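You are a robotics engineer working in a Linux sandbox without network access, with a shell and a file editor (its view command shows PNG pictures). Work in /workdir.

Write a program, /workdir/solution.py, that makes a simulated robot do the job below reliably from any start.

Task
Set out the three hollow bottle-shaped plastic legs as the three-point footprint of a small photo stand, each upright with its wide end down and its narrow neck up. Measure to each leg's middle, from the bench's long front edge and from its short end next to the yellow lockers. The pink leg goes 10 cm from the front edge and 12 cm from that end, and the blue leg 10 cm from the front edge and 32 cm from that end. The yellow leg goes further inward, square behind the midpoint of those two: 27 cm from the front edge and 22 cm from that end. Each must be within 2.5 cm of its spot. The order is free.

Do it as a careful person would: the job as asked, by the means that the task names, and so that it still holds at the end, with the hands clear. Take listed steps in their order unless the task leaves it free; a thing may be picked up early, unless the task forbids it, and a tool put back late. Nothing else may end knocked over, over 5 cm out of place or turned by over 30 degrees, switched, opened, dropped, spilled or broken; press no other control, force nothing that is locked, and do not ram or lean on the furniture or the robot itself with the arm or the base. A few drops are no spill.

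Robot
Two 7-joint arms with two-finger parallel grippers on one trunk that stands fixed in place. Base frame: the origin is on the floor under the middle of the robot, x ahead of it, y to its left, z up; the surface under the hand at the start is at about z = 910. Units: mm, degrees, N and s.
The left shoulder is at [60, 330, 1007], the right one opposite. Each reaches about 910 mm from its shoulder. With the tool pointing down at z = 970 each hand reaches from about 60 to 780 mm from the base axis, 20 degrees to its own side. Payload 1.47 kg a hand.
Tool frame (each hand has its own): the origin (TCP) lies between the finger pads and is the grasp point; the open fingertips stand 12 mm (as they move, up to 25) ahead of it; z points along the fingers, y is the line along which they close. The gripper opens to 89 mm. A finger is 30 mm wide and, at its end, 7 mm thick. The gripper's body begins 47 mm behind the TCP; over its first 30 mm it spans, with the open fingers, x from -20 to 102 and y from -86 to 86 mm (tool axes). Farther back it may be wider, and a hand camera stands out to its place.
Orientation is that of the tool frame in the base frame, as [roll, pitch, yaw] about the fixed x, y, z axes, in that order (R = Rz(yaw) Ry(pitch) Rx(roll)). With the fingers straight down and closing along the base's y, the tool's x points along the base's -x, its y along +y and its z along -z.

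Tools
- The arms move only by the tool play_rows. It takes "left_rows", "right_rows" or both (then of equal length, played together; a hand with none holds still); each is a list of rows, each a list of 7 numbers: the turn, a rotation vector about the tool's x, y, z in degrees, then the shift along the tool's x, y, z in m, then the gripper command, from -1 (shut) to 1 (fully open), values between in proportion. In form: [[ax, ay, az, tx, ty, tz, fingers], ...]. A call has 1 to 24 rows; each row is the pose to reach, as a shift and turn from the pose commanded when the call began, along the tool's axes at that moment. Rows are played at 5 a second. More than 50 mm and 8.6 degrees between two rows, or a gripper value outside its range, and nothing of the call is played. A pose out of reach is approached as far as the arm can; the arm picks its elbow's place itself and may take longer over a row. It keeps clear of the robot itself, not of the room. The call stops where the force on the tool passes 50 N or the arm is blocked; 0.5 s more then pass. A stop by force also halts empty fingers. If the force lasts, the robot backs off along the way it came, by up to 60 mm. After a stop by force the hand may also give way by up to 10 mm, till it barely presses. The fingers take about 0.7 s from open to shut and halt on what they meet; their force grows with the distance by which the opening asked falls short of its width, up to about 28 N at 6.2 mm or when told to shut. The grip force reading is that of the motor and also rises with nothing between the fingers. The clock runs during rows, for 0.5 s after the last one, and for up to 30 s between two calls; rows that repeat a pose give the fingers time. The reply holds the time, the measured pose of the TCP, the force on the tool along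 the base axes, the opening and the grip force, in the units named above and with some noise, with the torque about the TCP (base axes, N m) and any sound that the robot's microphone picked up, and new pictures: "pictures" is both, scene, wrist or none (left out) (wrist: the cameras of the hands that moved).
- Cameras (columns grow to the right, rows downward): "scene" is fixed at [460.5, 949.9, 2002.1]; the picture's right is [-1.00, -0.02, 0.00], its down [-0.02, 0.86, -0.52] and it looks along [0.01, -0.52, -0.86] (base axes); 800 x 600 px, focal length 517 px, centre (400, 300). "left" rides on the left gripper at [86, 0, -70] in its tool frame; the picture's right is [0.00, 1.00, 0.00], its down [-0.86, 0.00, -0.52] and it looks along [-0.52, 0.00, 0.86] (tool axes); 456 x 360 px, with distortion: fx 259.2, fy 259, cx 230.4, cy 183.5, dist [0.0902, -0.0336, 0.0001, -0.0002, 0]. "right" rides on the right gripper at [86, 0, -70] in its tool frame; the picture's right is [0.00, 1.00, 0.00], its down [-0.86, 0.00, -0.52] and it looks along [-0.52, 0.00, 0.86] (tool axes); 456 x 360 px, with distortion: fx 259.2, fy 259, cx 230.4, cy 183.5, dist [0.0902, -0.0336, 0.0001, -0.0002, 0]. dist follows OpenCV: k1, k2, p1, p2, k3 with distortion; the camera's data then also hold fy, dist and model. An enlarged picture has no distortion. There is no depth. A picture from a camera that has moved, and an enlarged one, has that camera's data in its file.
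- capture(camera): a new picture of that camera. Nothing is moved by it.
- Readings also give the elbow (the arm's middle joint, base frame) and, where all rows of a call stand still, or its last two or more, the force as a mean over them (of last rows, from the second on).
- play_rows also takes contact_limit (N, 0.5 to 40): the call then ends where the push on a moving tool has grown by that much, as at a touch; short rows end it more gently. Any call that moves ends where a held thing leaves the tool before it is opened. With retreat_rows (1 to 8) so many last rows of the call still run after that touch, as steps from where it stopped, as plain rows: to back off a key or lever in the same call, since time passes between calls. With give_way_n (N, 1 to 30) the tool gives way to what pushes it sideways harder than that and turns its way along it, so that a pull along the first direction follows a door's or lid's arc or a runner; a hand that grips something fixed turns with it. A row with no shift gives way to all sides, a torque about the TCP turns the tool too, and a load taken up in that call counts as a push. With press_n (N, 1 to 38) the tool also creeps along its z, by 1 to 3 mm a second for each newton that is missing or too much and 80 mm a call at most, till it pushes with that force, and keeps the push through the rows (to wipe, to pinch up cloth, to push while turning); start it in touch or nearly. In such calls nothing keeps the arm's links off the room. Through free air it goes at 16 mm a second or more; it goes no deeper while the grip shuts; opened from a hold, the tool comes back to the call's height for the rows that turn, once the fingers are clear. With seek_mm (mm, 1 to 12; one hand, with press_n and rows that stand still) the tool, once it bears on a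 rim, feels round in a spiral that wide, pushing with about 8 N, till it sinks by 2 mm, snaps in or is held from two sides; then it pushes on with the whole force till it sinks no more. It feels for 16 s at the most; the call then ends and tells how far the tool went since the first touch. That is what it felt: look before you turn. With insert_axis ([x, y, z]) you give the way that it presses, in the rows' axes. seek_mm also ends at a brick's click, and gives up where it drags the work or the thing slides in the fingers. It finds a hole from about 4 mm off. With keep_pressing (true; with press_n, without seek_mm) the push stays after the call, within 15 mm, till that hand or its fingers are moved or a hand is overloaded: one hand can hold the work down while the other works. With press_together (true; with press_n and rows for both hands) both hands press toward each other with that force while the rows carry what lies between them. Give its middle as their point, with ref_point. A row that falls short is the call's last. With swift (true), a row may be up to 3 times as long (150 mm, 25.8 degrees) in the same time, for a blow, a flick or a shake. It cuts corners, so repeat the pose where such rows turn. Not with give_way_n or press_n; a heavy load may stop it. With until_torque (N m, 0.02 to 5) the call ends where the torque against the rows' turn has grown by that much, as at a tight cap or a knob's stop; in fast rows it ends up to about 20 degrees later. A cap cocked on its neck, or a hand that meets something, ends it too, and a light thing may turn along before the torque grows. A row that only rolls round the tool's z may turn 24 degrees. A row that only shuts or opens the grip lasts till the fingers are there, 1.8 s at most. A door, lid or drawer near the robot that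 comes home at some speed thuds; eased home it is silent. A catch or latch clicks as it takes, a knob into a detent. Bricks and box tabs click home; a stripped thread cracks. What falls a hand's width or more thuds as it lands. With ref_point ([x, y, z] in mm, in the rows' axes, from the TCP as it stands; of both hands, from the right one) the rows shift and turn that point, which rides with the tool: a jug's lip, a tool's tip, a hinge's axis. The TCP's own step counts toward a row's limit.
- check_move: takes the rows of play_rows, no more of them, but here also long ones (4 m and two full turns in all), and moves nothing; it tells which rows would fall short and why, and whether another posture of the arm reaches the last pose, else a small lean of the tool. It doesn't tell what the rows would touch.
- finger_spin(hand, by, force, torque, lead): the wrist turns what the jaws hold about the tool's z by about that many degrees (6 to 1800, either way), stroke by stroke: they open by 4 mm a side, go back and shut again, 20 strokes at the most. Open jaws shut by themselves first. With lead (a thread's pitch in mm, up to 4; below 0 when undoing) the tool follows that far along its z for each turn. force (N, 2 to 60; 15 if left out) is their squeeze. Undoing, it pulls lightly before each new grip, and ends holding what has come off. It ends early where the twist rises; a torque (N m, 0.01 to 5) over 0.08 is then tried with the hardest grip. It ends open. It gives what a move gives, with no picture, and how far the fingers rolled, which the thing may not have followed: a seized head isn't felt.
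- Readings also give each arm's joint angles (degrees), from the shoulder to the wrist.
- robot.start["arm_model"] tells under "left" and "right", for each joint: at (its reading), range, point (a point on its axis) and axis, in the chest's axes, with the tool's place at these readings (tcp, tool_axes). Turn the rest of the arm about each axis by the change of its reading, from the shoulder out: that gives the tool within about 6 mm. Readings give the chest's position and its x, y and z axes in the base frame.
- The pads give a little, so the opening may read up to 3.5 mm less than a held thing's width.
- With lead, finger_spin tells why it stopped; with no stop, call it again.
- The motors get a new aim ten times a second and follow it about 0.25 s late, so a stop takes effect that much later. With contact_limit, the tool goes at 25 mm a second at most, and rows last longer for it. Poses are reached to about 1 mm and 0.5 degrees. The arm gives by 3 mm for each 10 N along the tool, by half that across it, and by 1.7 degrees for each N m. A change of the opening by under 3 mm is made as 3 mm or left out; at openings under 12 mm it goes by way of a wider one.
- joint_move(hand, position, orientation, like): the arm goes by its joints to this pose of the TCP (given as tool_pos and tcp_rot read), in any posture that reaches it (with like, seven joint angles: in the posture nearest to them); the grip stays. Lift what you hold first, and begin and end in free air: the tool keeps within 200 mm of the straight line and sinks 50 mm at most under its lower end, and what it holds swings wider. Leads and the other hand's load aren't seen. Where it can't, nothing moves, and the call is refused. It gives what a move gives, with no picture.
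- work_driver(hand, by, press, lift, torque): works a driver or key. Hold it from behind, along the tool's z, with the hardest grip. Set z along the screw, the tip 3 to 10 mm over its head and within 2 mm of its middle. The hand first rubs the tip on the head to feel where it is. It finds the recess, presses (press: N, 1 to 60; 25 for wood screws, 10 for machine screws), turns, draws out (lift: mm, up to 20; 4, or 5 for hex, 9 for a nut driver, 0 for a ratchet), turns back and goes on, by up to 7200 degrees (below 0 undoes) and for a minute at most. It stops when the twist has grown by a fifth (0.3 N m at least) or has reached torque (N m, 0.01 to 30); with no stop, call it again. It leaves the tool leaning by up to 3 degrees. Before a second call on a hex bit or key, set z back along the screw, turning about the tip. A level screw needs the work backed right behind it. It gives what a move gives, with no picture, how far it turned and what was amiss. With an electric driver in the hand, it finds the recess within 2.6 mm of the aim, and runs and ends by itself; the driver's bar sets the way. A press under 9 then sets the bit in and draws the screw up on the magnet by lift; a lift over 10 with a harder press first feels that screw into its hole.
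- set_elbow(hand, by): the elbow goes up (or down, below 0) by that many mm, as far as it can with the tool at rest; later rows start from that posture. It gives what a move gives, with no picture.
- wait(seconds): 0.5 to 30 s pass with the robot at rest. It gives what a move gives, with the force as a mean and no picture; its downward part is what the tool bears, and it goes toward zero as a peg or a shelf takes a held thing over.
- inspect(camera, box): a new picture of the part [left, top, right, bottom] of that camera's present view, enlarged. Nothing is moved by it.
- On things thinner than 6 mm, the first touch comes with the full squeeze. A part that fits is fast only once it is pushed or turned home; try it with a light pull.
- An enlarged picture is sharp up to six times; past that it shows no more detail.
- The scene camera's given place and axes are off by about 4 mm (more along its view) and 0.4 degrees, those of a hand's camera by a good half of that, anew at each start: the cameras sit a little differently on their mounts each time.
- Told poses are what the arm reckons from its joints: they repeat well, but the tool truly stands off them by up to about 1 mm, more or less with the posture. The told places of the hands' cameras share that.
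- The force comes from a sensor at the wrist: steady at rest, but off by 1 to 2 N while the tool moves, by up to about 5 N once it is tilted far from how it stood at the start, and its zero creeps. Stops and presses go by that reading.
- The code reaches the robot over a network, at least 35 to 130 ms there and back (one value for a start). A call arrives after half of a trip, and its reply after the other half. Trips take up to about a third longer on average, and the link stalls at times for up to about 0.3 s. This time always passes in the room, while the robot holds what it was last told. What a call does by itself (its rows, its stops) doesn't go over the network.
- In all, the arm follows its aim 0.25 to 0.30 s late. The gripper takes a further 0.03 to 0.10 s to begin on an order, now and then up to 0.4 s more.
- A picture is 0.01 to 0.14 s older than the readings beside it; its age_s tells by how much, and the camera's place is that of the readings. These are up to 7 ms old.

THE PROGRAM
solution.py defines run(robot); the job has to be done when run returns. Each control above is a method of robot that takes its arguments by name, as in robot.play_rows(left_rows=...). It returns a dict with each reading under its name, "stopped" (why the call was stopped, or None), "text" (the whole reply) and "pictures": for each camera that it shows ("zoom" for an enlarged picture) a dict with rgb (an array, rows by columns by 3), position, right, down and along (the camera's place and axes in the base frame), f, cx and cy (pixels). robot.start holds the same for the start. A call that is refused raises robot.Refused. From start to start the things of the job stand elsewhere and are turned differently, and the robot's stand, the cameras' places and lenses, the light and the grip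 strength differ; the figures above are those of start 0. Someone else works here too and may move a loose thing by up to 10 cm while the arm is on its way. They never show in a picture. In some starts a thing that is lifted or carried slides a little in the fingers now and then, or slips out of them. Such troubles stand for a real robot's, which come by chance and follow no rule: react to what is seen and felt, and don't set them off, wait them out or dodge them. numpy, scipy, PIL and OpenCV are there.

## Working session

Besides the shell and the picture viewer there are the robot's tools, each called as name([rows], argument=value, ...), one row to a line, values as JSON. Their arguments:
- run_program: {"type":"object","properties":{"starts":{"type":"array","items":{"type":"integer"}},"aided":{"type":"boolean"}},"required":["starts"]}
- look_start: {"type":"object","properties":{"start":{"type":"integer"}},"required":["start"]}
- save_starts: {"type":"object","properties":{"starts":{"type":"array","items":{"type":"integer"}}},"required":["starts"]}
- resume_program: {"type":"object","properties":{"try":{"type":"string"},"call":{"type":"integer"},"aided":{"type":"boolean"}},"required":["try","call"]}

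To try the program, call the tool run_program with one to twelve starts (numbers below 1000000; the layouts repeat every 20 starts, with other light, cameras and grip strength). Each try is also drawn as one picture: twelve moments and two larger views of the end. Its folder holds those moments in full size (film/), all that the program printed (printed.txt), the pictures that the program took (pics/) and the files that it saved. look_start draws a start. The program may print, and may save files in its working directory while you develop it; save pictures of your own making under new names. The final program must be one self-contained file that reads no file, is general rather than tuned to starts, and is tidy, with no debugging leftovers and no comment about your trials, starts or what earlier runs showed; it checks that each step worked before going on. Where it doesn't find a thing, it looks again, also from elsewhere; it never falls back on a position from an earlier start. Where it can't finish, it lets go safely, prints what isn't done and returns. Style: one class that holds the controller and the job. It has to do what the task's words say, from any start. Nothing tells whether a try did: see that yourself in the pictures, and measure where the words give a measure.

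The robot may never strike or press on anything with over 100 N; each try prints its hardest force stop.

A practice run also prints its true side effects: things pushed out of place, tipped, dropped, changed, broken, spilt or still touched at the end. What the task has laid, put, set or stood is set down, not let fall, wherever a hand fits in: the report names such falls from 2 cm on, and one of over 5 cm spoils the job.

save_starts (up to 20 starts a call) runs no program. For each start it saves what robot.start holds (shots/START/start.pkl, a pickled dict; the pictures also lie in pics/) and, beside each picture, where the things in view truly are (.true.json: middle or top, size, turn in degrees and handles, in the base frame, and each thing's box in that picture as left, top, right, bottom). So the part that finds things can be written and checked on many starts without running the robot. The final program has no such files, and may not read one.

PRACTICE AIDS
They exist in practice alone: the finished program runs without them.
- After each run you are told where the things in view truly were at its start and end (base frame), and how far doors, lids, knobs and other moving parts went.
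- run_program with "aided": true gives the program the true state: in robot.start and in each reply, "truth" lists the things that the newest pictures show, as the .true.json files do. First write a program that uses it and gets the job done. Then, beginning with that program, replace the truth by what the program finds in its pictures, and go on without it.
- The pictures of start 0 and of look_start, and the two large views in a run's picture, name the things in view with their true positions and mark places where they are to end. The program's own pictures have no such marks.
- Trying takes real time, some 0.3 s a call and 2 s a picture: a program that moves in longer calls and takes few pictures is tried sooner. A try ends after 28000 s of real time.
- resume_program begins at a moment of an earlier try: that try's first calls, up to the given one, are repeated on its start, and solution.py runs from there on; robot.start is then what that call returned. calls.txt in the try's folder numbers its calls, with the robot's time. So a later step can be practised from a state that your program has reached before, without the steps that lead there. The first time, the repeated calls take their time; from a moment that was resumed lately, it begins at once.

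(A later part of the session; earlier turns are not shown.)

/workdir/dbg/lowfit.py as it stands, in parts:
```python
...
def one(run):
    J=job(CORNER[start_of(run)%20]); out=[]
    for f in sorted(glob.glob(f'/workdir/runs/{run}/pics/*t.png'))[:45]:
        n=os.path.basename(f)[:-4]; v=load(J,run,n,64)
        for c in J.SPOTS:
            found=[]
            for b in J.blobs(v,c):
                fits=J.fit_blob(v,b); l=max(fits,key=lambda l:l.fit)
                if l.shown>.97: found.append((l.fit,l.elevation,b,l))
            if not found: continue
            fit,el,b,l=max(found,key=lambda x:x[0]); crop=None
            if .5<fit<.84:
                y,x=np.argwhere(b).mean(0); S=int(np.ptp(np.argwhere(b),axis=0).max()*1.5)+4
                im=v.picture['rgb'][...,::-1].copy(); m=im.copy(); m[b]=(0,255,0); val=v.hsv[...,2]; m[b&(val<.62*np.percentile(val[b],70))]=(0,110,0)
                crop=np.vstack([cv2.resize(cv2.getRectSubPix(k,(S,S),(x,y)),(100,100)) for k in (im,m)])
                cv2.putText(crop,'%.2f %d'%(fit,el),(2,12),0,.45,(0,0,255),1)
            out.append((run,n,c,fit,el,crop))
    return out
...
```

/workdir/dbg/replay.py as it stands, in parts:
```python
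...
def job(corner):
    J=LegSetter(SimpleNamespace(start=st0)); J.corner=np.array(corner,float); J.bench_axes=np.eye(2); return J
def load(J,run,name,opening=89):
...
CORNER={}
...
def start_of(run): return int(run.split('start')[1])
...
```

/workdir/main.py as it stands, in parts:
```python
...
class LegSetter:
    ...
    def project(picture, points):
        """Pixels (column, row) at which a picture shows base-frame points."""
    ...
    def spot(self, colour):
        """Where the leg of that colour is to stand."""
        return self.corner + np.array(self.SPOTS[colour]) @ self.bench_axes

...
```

View /workdir/dbg/z.png

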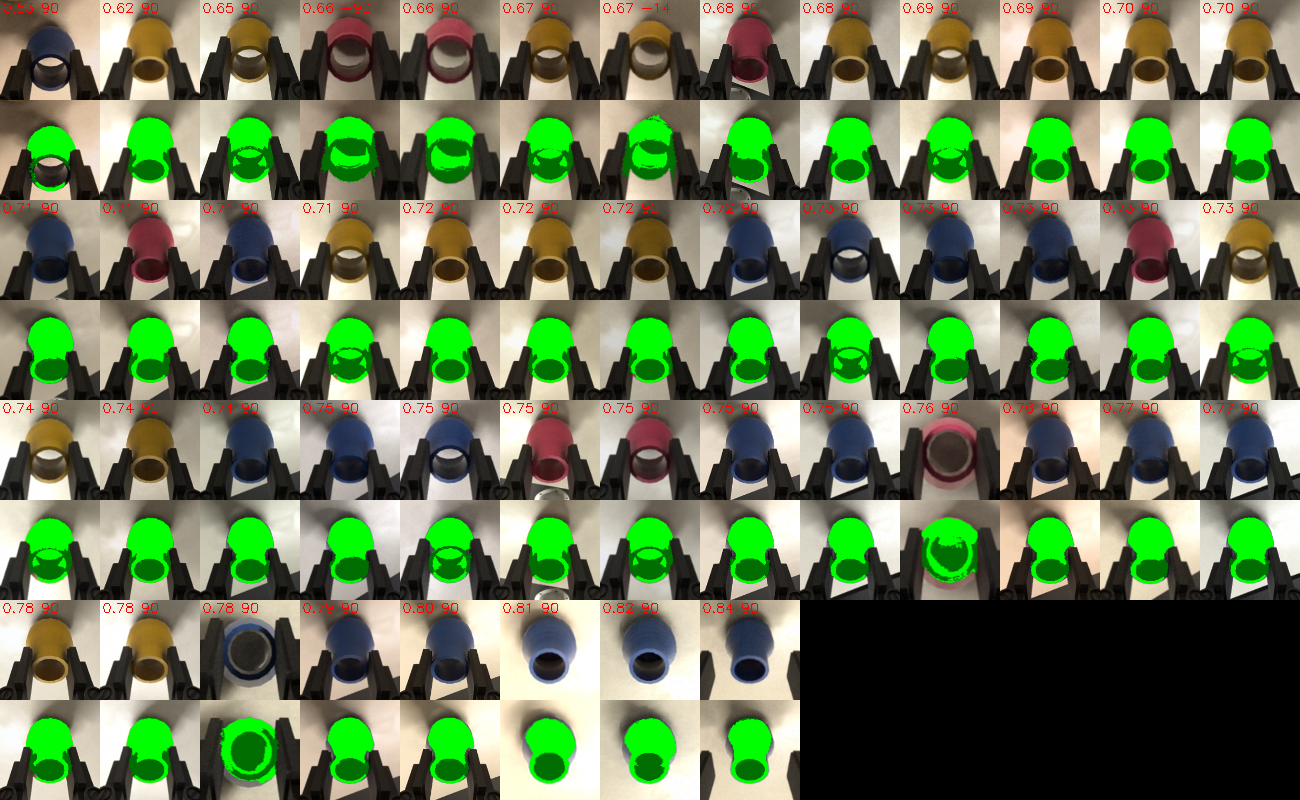

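run_program(starts=[70,71,72,73,74,75,76,77,78,79])

```text
start 70: the program ran to its end; ended at 184 s after 159 calls; force stops 0; side effects: none; picture: runs/019_start70/film.png
truly, at the start (base frame, mm): pink pipe reducer middle [618.0, 38.0, 935.0], turned -67.0 degrees; packing bench top top [580.0, 300.0, 910.0], turned 90.0 degrees; blue pipe reducer middle [576.0, 324.0, 935.0], turned 34.0 degrees; yellow pipe reducer middle [517.0, 22.0, 935.0], turned -81.0 degrees
truly, at the end (base frame, mm): pink pipe reducer middle [380.0, -178.0, 935.0], turned -67.0 degrees; packing bench top top [580.0, 300.0, 910.0], turned 90.0 degrees; blue pipe reducer middle [385.0, 18.0, 935.0], turned -43.0 degrees; yellow pipe reducer middle [549.0, -79.0, 935.0], turned -87.0 degrees; marker pen middle [400.0, 550.0, 919.0], turned 90.0 degrees; kit cabinet rook drawer middle [737.0, 464.0, 1171.0], slid to 0.0 (shut 0.0, open 156.0); kit cabinet reducer drawer middle [737.0, 464.0, 1093.0], slid to 0.0 (shut 0.0, open 156.0); dispatch box middle [710.0, 600.0, 1276.0], turned 90.0 degrees; kit cabinet axle bearing drawer middle [737.0, 464.0, 1015.0], slid to 0.0 (shut 0.0, open 156.0); second left locker bank door middle [458.0, -801.0, 1141.0], turned to 0.0 degrees (shut 0.0, open 105.0); kit cabinet box drawer middle [737.0, 600.0, 1093.0], slid to 0.0 (shut 0.0, open 156.0); kit cabinet cap drawer middle [737.0, 464.0, 937.0], slid to 0.0 (shut 0.0, open 156.0); kit cabinet house drawer middle [737.0, 600.0, 1015.0], slid to 0.0 (shut 0.0, open 156.0); tape dispenser middle [700.0, 230.0, 946.0], turned -110.0 degrees
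truly, parts that move: kit cabinet rook drawer slides from 0 (shut) to 156 (open) mm: 0 at the start, 0 to 0 on the way, 0 at the end; kit cabinet reducer drawer slides from 0 (shut) to 156 (open) mm: 0 at the start, 0 to 0 on the way, 0 at the end; kit cabinet axle bearing drawer slides from 0 (shut) to 156 (open) mm: 0 at the start, 0 to 0 on the way, 0 at the end; kit cabinet box drawer slides from 0 (shut) to 156 (open) mm: 0 at the start, 0 to 0 on the way, 0 at the end; kit cabinet cap drawer slides from 0 (shut) to 156 (open) mm: 0 at the start, 0 to 0 on the way, 0 at the end; kit cabinet house drawer slides from 0 (shut) to 156 (open) mm: 0 at the start, 0 to 0 on the way, 0 at the end; second left locker bank door turns from 0 (shut) to 105 (open) degrees: 0 at the start, 0 to 0 on the way, 0 at the end; kit cabinet tyre drawer slides from 0 (shut) to 156 (open) mm: 0 at the start, 0 to 0 on the way, 0 at the end
Setback: the pink leg slipped in the fingers.
Setback: the yellow leg slipped in the fingers.
Setback: the blue leg slipped in the fingers.
Setback: the blue leg slipped in the fingers.
Setback: the blue leg slipped in the fingers.
Done: the pink leg stands 101 mm from the front edge and 120 mm from the end.
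Done: the blue leg stands 106 mm from the front edge and 316 mm from the end.
Done: the yellow leg stands 269 mm from the front edge and 220 mm from the end.

start 71: the program ran to its end; ended at 94 s after 79 calls; force stops 0; side effects: none; picture: runs/019_start71/film.png
truly, at the start (base frame, mm): pink pipe reducer middle [608.0, -55.0, 935.0], turned 170.0 degrees; packing bench top top [630.0, 250.0, 910.0], turned 90.0 degrees; blue pipe reducer middle [438.0, 254.0, 935.0], turned -149.0 degrees; yellow pipe reducer middle [586.0, -318.0, 935.0], turned 174.0 degrees
truly, at the end (base frame, mm): pink pipe reducer middle [433.0, -229.0, 935.0], turned 155.0 degrees; packing bench top top [630.0, 250.0, 910.0], turned 90.0 degrees; blue pipe reducer middle [431.0, -29.0, 935.0], turned -179.0 degrees; yellow pipe reducer middle [603.0, -129.0, 935.0], turned -170.0 degrees; marker pen middle [450.0, 500.0, 919.0], turned 90.0 degrees; kit cabinet rook drawer middle [787.0, 414.0, 1171.0], slid to 0.0 (shut 0.0, open 156.0); green model house middle [725.0, 526.0, 1022.0], turned 97.0 degrees; dispatch box middle [760.0, 550.0, 1276.0], turned 90.0 degrees; kit cabinet reducer drawer middle [787.0, 414.0, 1093.0], slid to 0.0 (shut 0.0, open 156.0); packing list middle [500.0, 700.0, 910.0], its own corners [[611.0, 636.0, 910.0], [598.0, 783.0, 910.0], [389.0, 765.0, 911.0], [402.0, 617.0, 911.0]], 100% lying open; kit cabinet box drawer middle [787.0, 550.0, 1093.0], slid to 0.0 (shut 0.0, open 156.0); kit cabinet axle bearing drawer middle [787.0, 414.0, 1015.0], slid to 0.0 (shut 0.0, open 156.0)
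truly, parts that move: kit cabinet rook drawer slides from 0 (shut) to 156 (open) mm: 0 at the start, 0 to 0 on the way, 0 at the end; kit cabinet reducer drawer slides from 0 (shut) to 156 (open) mm: 0 at the start, 0 to 0 on the way, 0 at the end; kit cabinet box drawer slides from 0 (shut) to 156 (open) mm: 0 at the start, 0 to 0 on the way, 0 at the end; kit cabinet axle bearing drawer slides from 0 (shut) to 156 (open) mm: 0 at the start, 0 to 0 on the way, 0 at the end; kit cabinet cap drawer slides from 0 (shut) to 156 (open) mm: 0 at the start, 0 to 0 on the way, 0 at the end
Done: the pink leg stands 101 mm from the front edge and 119 mm from the end.
Done: the blue leg stands 99 mm from the front edge and 316 mm from the end.
Done: the yellow leg stands 269 mm from the front edge and 217 mm from the end.

start 72: the program ran to its end; ended at 101 s after 82 calls; force stops 0; side effects: none; picture: runs/019_start72/film.png
truly, at the start (base frame, mm): pink pipe reducer middle [795.0, 30.0, 935.0], turned -146.0 degrees; packing bench top top [680.0, 300.0, 910.0], turned 90.0 degrees; blue pipe reducer middle [690.0, 288.0, 935.0], turned -122.0 degrees; yellow pipe reducer middle [640.0, -15.0, 935.0], turned 143.0 degrees
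truly, at the end (base frame, mm): pink pipe reducer middle [482.0, -185.0, 935.0], turned -164.0 degrees; packing bench top top [680.0, 300.0, 910.0], turned 90.0 degrees; blue pipe reducer middle [477.0, 14.0, 935.0], turned -152.0 degrees; yellow pipe reducer middle [648.0, -84.0, 935.0], turned 143.0 degrees; marker pen middle [500.0, 550.0, 919.0], turned 90.0 degrees
truly, parts that move: kit cabinet axle bearing drawer slides from 0 (shut) to 156 (open) mm: 0 at the start, 0 to 0 on the way, 0 at the end; kit cabinet reducer drawer slides from 0 (shut) to 156 (open) mm: 0 at the start, 0 to 0 on the way, 0 at the end; kit cabinet cap drawer slides from 0 (shut) to 156 (open) mm: 0 at the start, 0 to 0 on the way, 0 at the end; kit cabinet rook drawer slides from 0 (shut) to 156 (open) mm: 0 at the start, 0 to 0 on the way, 0 at the end; kit cabinet house drawer slides from 0 (shut) to 156 (open) mm: 0 at the start, 0 to 0 on the way, 0 at the end; kit cabinet box drawer slides from 0 (shut) to 156 (open) mm: 0 at the start, 0 to 0 on the way, 0 at the end; kit cabinet tyre drawer slides from 0 (shut) to 156 (open) mm: 0 at the start, 0 to 0 on the way, 0 at the end; kit cabinet pawn drawer slides from 0 (shut) to 156 (open) mm: 0 at the start, 0 to 0 on the way, 0 at the end
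Done: the pink leg stands 103 mm from the front edge and 115 mm from the end.
Done: the blue leg stands 98 mm from the front edge and 317 mm from the end.
Done: the yellow leg stands 272 mm from the front edge and 217 mm from the end.

start 73: the program ran to its end; ended at 115 s after 95 calls; force stops 0; side effects: none; picture: runs/019_start73/film.png
truly, at the start (base frame, mm): pink pipe reducer middle [638.0, -139.0, 935.0], turned -173.0 degrees; packing bench top top [680.0, 300.0, 910.0], turned 90.0 degrees; blue pipe reducer middle [630.0, 150.0, 935.0], turned -41.0 degrees; yellow pipe reducer middle [561.0, 11.0, 935.0], turned 95.0 degrees
truly, at the end (base frame, mm): pink pipe reducer middle [482.0, -180.0, 935.0], turned -173.0 degrees; packing bench top top [680.0, 300.0, 910.0], turned 90.0 degrees; blue pipe reducer middle [484.0, 16.0, 935.0], turned -34.0 degrees; yellow pipe reducer middle [651.0, -81.0, 935.0], turned 94.0 degrees; marker pen middle [500.0, 550.0, 919.0], turned 90.0 degrees
truly, parts that move: kit cabinet axle bearing drawer slides from 0 (shut) to 156 (open) mm: 0 at the start, 0 to 0 on the way, 0 at the end; kit cabinet reducer drawer slides from 0 (shut) to 156 (open) mm: 0 at the start, 0 to 0 on the way, 0 at the end; kit cabinet cap drawer slides from 0 (shut) to 156 (open) mm: 0 at the start, 0 to 0 on the way, 0 at the end
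Setback: the blue leg slipped in the fingers.
Done: the pink leg stands 102 mm from the front edge and 119 mm from the end.
Done: the blue leg stands 102 mm from the front edge and 312 mm from the end.
Done: the yellow leg stands 268 mm from the front edge and 216 mm from the end.

start 74: the program ran to its end; ended at 97 s after 79 calls; force stops 0; side effects: none; picture: runs/019_start74/film.png
truly, at the start (base frame, mm): pink pipe reducer middle [703.0, 6.0, 935.0], turned 115.0 degrees; packing bench top top [680.0, 300.0, 910.0], turned 90.0 degrees; blue pipe reducer middle [528.0, 149.0, 935.0], turned -5.0 degrees; yellow pipe reducer middle [606.0, 113.0, 935.0], turned 162.0 degrees
truly, at the end (base frame, mm): pink pipe reducer middle [481.0, -185.0, 935.0], turned 99.0 degrees; packing bench top top [680.0, 300.0, 910.0], turned 90.0 degrees; blue pipe reducer middle [483.0, 16.0, 935.0], turned -21.0 degrees; yellow pipe reducer middle [652.0, -86.0, 935.0], turned 147.0 degrees; marker pen middle [500.0, 550.0, 919.0], turned 90.0 degrees
truly, parts that move: kit cabinet axle bearing drawer slides from 0 (shut) to 156 (open) mm: 0 at the start, 0 to 0 on the way, 0 at the end; kit cabinet reducer drawer slides from 0 (shut) to 156 (open) mm: 0 at the start, 0 to 0 on the way, 0 at the end; kit cabinet cap drawer slides from 0 (shut) to 156 (open) mm: 0 at the start, 0 to 0 on the way, 0 at the end; kit cabinet rook drawer slides from 0 (shut) to 156 (open) mm: 0 at the start, 0 to 0 on the way, 0 at the end
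Done: the pink leg stands 101 mm from the front edge and 115 mm from the end.
Done: the blue leg stands 102 mm from the front edge and 316 mm from the end.
Done: the yellow leg stands 272 mm from the front edge and 215 mm from the end.

start 75: the program ran to its end; ended at 109 s after 95 calls; force stops 0; side effects: none; picture: runs/019_start75/film.png
truly, at the start (base frame, mm): pink pipe reducer middle [550.0, 122.0, 935.0], turned 138.0 degrees; packing bench top top [630.0, 300.0, 910.0], turned 90.0 degrees; blue pipe reducer middle [440.0, 381.0, 935.0], turned -95.0 degrees; yellow pipe reducer middle [715.0, -75.0, 935.0], turned -60.0 degrees
truly, at the end (base frame, mm): pink pipe reducer middle [429.0, -177.0, 935.0], turned 123.0 degrees; packing bench top top [630.0, 300.0, 910.0], turned 90.0 degrees; blue pipe reducer middle [430.0, 22.0, 935.0], turned -94.0 degrees; yellow pipe reducer middle [601.0, -77.0, 935.0], turned -60.0 degrees; marker pen middle [450.0, 550.0, 919.0], turned 90.0 degrees; kit cabinet rook drawer middle [787.0, 464.0, 1171.0], slid to 0.0 (shut 0.0, open 156.0); kit cabinet reducer drawer middle [787.0, 464.0, 1093.0], slid to 0.0 (shut 0.0, open 156.0); second left locker bank door middle [508.0, -801.0, 1141.0], turned to 0.0 degrees (shut 0.0, open 105.0); dispatch box middle [760.0, 600.0, 1276.0], turned 90.0 degrees; kit cabinet axle bearing drawer middle [787.0, 464.0, 1015.0], slid to 0.0 (shut 0.0, open 156.0)
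truly, parts that move: kit cabinet rook drawer slides from 0 (shut) to 156 (open) mm: 0 at the start, 0 to 0 on the way, 0 at the end; kit cabinet reducer drawer slides from 0 (shut) to 156 (open) mm: 0 at the start, 0 to 0 on the way, 0 at the end; kit cabinet axle bearing drawer slides from 0 (shut) to 156 (open) mm: 0 at the start, 0 to 0 on the way, 0 at the end; second left locker bank door turns from 0 (shut) to 105 (open) degrees: 0 at the start, 0 to 0 on the way, 0 at the end; kit cabinet cap drawer slides from 0 (shut) to 156 (open) mm: 0 at the start, 0 to 0 on the way, 0 at the end; kit cabinet house drawer slides from 0 (shut) to 156 (open) mm: 0 at the start, 0 to 0 on the way, 0 at the end; kit cabinet tyre drawer slides from 0 (shut) to 156 (open) mm: 0 at the start, 0 to 0 on the way, 0 at the end
Setback: the fingers did not close on the yellow leg.
Done: the pink leg stands 99 mm from the front edge and 121 mm from the end.
Done: the blue leg stands 99 mm from the front edge and 321 mm from the end.
Done: the yellow leg stands 271 mm from the front edge and 222 mm from the end.

start 76: the program ran to its end; ended at 103 s after 85 calls; force stops 0; side effects: none; picture: runs/019_start76/film.png
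truly, at the start (base frame, mm): pink pipe reducer middle [792.0, -115.0, 935.0], turned -63.0 degrees; packing bench top top [630.0, 250.0, 910.0], turned 90.0 degrees; blue pipe reducer middle [619.0, 275.0, 935.0], turned -25.0 degrees; yellow pipe reducer middle [505.0, 57.0, 935.0], turned -33.0 degrees; tape dispenser middle [750.0, 180.0, 946.0], turned -110.0 degrees
truly, at the end (base frame, mm): pink pipe reducer middle [431.0, -230.0, 935.0], turned -63.0 degrees; packing bench top top [630.0, 250.0, 910.0], turned 90.0 degrees; blue pipe reducer middle [431.0, -31.0, 935.0], turned -69.0 degrees; yellow pipe reducer middle [601.0, -129.0, 935.0], turned -49.0 degrees; marker pen middle [450.0, 500.0, 919.0], turned 90.0 degrees; kit cabinet rook drawer middle [787.0, 414.0, 1171.0], slid to 0.0 (shut 0.0, open 156.0); green model house middle [725.0, 526.0, 1022.0], turned 97.0 degrees; dispatch box middle [760.0, 550.0, 1276.0], turned 90.0 degrees; kit cabinet reducer drawer middle [787.0, 414.0, 1093.0], slid to 0.0 (shut 0.0, open 156.0); packing list middle [500.0, 700.0, 910.0], its own corners [[611.0, 636.0, 910.0], [598.0, 783.0, 910.0], [389.0, 765.0, 911.0], [402.0, 617.0, 911.0]], 100% lying open; kit cabinet box drawer middle [787.0, 550.0, 1093.0], slid to 0.0 (shut 0.0, open 156.0); kit cabinet axle bearing drawer middle [787.0, 414.0, 1015.0], slid to 0.0 (shut 0.0, open 156.0)
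truly, parts that move: kit cabinet rook drawer slides from 0 (shut) to 156 (open) mm: 0 at the start, 0 to 0 on the way, 0 at the end; kit cabinet reducer drawer slides from 0 (shut) to 156 (open) mm: 0 at the start, 0 to 0 on the way, 0 at the end; kit cabinet box drawer slides from 0 (shut) to 156 (open) mm: 0 at the start, 0 to 0 on the way, 0 at the end; kit cabinet axle bearing drawer slides from 0 (shut) to 156 (open) mm: 0 at the start, 0 to 0 on the way, 0 at the end; kit cabinet cap drawer slides from 0 (shut) to 156 (open) mm: 0 at the start, 0 to 0 on the way, 0 at the end; kit cabinet house drawer slides from 0 (shut) to 156 (open) mm: 0 at the start, 0 to 0 on the way, 0 at the end; kit cabinet tyre drawer slides from 0 (shut) to 156 (open) mm: 0 at the start, 0 to 0 on the way, 0 at the end
Done: the pink leg stands 100 mm from the front edge and 120 mm from the end.
Done: the blue leg stands 99 mm from the front edge and 320 mm from the end.
Done: the yellow leg stands 271 mm from the front edge and 221 mm from the end.

start 77: the program ran to its end; ended at 117 s after 96 calls; force stops 0; side effects: none; picture: runs/019_start77/film.png
truly, at the start (base frame, mm): pink pipe reducer middle [721.0, 83.0, 935.0], turned 149.0 degrees; packing bench top top [630.0, 300.0, 910.0], turned 90.0 degrees; blue pipe reducer middle [472.0, 423.0, 935.0], turned -36.0 degrees; yellow pipe reducer middle [624.0, -204.0, 935.0], turned 150.0 degrees
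truly, at the end (base frame, mm): pink pipe reducer middle [431.0, -178.0, 935.0], turned 149.0 degrees; packing bench top top [630.0, 300.0, 910.0], turned 90.0 degrees; blue pipe reducer middle [432.0, 20.0, 935.0], turned -36.0 degrees; yellow pipe reducer middle [599.0, -76.0, 935.0], turned 167.0 degrees; marker pen middle [450.0, 550.0, 919.0], turned 90.0 degrees; kit cabinet reducer drawer middle [787.0, 464.0, 1093.0], slid to 0.0 (shut 0.0, open 156.0); second left locker bank door middle [508.0, -801.0, 1141.0], turned to 0.0 degrees (shut 0.0, open 105.0); dispatch box middle [760.0, 600.0, 1276.0], turned 90.0 degrees; kit cabinet axle bearing drawer middle [787.0, 464.0, 1015.0], slid to 0.0 (shut 0.0, open 156.0)
truly, parts that move: kit cabinet axle bearing drawer slides from 0 (shut) to 156 (open) mm: 0 at the start, 0 to 0 on the way, 0 at the end; kit cabinet reducer drawer slides from 0 (shut) to 156 (open) mm: 0 at the start, 0 to 0 on the way, 0 at the end; second left locker bank door turns from 0 (shut) to 105 (open) degrees: 0 at the start, 0 to 0 on the way, 0 at the end; kit cabinet cap drawer slides from 0 (shut) to 156 (open) mm: 0 at the start, 0 to 0 on the way, 0 at the end; kit cabinet house drawer slides from 0 (shut) to 156 (open) mm: 0 at the start, 0 to 0 on the way, 0 at the end; kit cabinet tyre drawer slides from 0 (shut) to 156 (open) mm: 0 at the start, 0 to 0 on the way, 0 at the end; kit cabinet bracket drawer slides from 0 (shut) to 156 (open) mm: 0 at the start, 0 to 0 on the way, 0 at the end
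Setback: the yellow leg is no longer where it was.
Done: the pink leg stands 100 mm from the front edge and 121 mm from the end.
Done: the blue leg stands 102 mm from the front edge and 319 mm from the end.
Done: the yellow leg stands 269 mm from the front edge and 222 mm from the end.

start 78: the program ran to its end; ended at 102 s after 79 calls; force stops 0; side effects: none; picture: runs/019_start78/film.png
truly, at the start (base frame, mm): pink pipe reducer middle [746.0, -101.0, 935.0], turned -54.0 degrees; packing bench top top [680.0, 300.0, 910.0], turned 90.0 degrees; blue pipe reducer middle [635.0, 166.0, 935.0], turned -108.0 degrees; yellow pipe reducer middle [535.0, 118.0, 935.0], turned -146.0 degrees
truly, at the end (base frame, mm): pink pipe reducer middle [482.0, -180.0, 935.0], turned -53.0 degrees; packing bench top top [680.0, 300.0, 910.0], turned 90.0 degrees; blue pipe reducer middle [481.0, 19.0, 935.0], turned -108.0 degrees; yellow pipe reducer middle [652.0, -79.0, 935.0], turned -161.0 degrees; marker pen middle [500.0, 550.0, 919.0], turned 90.0 degrees; second left locker bank door middle [558.0, -801.0, 1141.0], turned to 0.0 degrees (shut 0.0, open 105.0)
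truly, parts that move: second left locker bank door turns from 0 (shut) to 105 (open) degrees: 0 at the start, 0 to 0 on the way, 0 at the end; kit cabinet axle bearing drawer slides from 0 (shut) to 156 (open) mm: 0 at the start, 0 to 0 on the way, 0 at the end; kit cabinet reducer drawer slides from 0 (shut) to 156 (open) mm: 0 at the start, 0 to 0 on the way, 0 at the end; kit cabinet cap drawer slides from 0 (shut) to 156 (open) mm: 0 at the start, 0 to 0 on the way, 0 at the end; kit cabinet rook drawer slides from 0 (shut) to 156 (open) mm: 0 at the start, 0 to 0 on the way, 0 at the end
Done: the pink leg stands 102 mm from the front edge and 119 mm from the end.
Done: the blue leg stands 101 mm from the front edge and 318 mm from the end.
Done: the yellow leg stands 271 mm from the front edge and 219 mm from the end.

start 79: the program ran to its end; ended at 116 s after 96 calls; force stops 0; side effects: none; picture: runs/019_start79/film.png
truly, at the start (base frame, mm): pink pipe reducer middle [434.0, 275.0, 935.0], turned -73.0 degrees; packing bench top top [630.0, 350.0, 910.0], turned 90.0 degrees; blue pipe reducer middle [481.0, 455.0, 935.0], turned -104.0 degrees; yellow pipe reducer middle [420.0, -221.0, 935.0], turned -49.0 degrees
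truly, at the end (base frame, mm): pink pipe reducer middle [429.0, -131.0, 935.0], turned -104.0 degrees; packing bench top top [630.0, 350.0, 910.0], turned 90.0 degrees; blue pipe reducer middle [430.0, 69.0, 935.0], turned 167.0 degrees; yellow pipe reducer middle [597.0, -30.0, 935.0], turned -33.0 degrees; marker pen middle [450.0, 600.0, 919.0], turned 90.0 degrees; second left locker bank door middle [508.0, -751.0, 1141.0], turned to 0.0 degrees (shut 0.0, open 105.0); kit cabinet reducer drawer middle [787.0, 514.0, 1093.0], slid to 0.0 (shut 0.0, open 156.0)
truly, parts that move: kit cabinet reducer drawer slides from 0 (shut) to 156 (open) mm: 0 at the start, 0 to 0 on the way, 0 at the end; second left locker bank door turns from 0 (shut) to 105 (open) degrees: 0 at the start, 0 to 0 on the way, 0 at the end; kit cabinet axle bearing drawer slides from 0 (shut) to 156 (open) mm: 0 at the start, 0 to 0 on the way, 0 at the end; kit cabinet cap drawer slides from 0 (shut) to 156 (open) mm: 0 at the start, 0 to 0 on the way, 0 at the end; kit cabinet house drawer slides from 0 (shut) to 156 (open) mm: 0 at the start, 0 to 0 on the way, 0 at the end; kit cabinet tyre drawer slides from 0 (shut) to 156 (open) mm: 0 at the start, 0 to 0 on the way, 0 at the end
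Setback: the pink leg is no longer where it was.
Done: the pink leg stands 101 mm from the front edge and 120 mm from the end.
Done: the blue leg stands 101 mm from the front edge and 321 mm from the end.
Done: the yellow leg stands 269 mm from the front edge and 222 mm from the end.
```

```bash
cd /workdir && cat runs/019_start70/printed.txt | cut -c1-200; grep -il "fell\|fall\|drop\|thud\|tipp" runs/01[89]_*/printed.txt; python - <<'E'
import sys; sys.path.insert(0,'/workdir/dbg')
from replay import *
C=[]
for r in sorted(glob.glob('/workdir/runs/01[89]_*'),key=lambda r:start_of(r)):
    run=os.path.basename(r); J=job(CORNER[start_of(run)%20])
    n=os.path.basename(sorted(glob.glob(r+'/pics/*right.png'))[-1])[:-4]
    v=load(J,run,n); uv=J.project(v.picture,[*np.mean([J.spot(c) for c in J.SPOTS],0),935])
    im=v.picture['rgb'][...,::-1].copy()
    c=cv2.resize(cv2.getRectSubPix(im,(270,250),(float(uv[0]),float(uv[1])-20)),(180,166)); cv2.putText(c,str(start_of(run)),(2,14),0,.5,(0,0,255),2); C.append(c)
run='019_start75'; P=sorted(glob.glob(f'/workdir/runs/{run}/pics/*t.png')); print([os.path.basename(p)[:-4] for p in P])
for p in P[6:13]:
    c=cv2.resize(cv2.imread(p),(180,166)); cv2.putText(c,os.path.basename(p)[:-4],(2,14),0,.5,(0,0,255),2); C.append(c)
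cv2.imwrite('/workdir/dbg/z.png',np.vstack([np.hstack(C[i:i+7]) for i in range(0,28,7)]))
E
```

```text
Setback: the pink leg slipped in the fingers.
Setback: the yellow leg slipped in the fingers.
Setback: the blue leg slipped in the fingers.
Setback: the blue leg slipped in the fingers.
Setback: the blue leg slipped in the fingers.
Done: the pink leg stands 101 mm from the front edge and 120 mm from the end.
Done: the blue leg stands 106 mm from the front edge and 316 mm from the end.
Done: the yellow leg stands 269 mm from the front edge and 220 mm from the end.
['000_left', '000_right', '005_right', '007_right', '010_left', '011_right', '015_right', '020_right', '027_left', '028_right', '032_right', '037_right', '042_right', '047_right', '050_left', '051_right', '055_left', '060_left', '068_left', '074_left', '076_left', '077_right', '081_left', '086_left', '094_left', '100_left', '105_right', '106_left']
```

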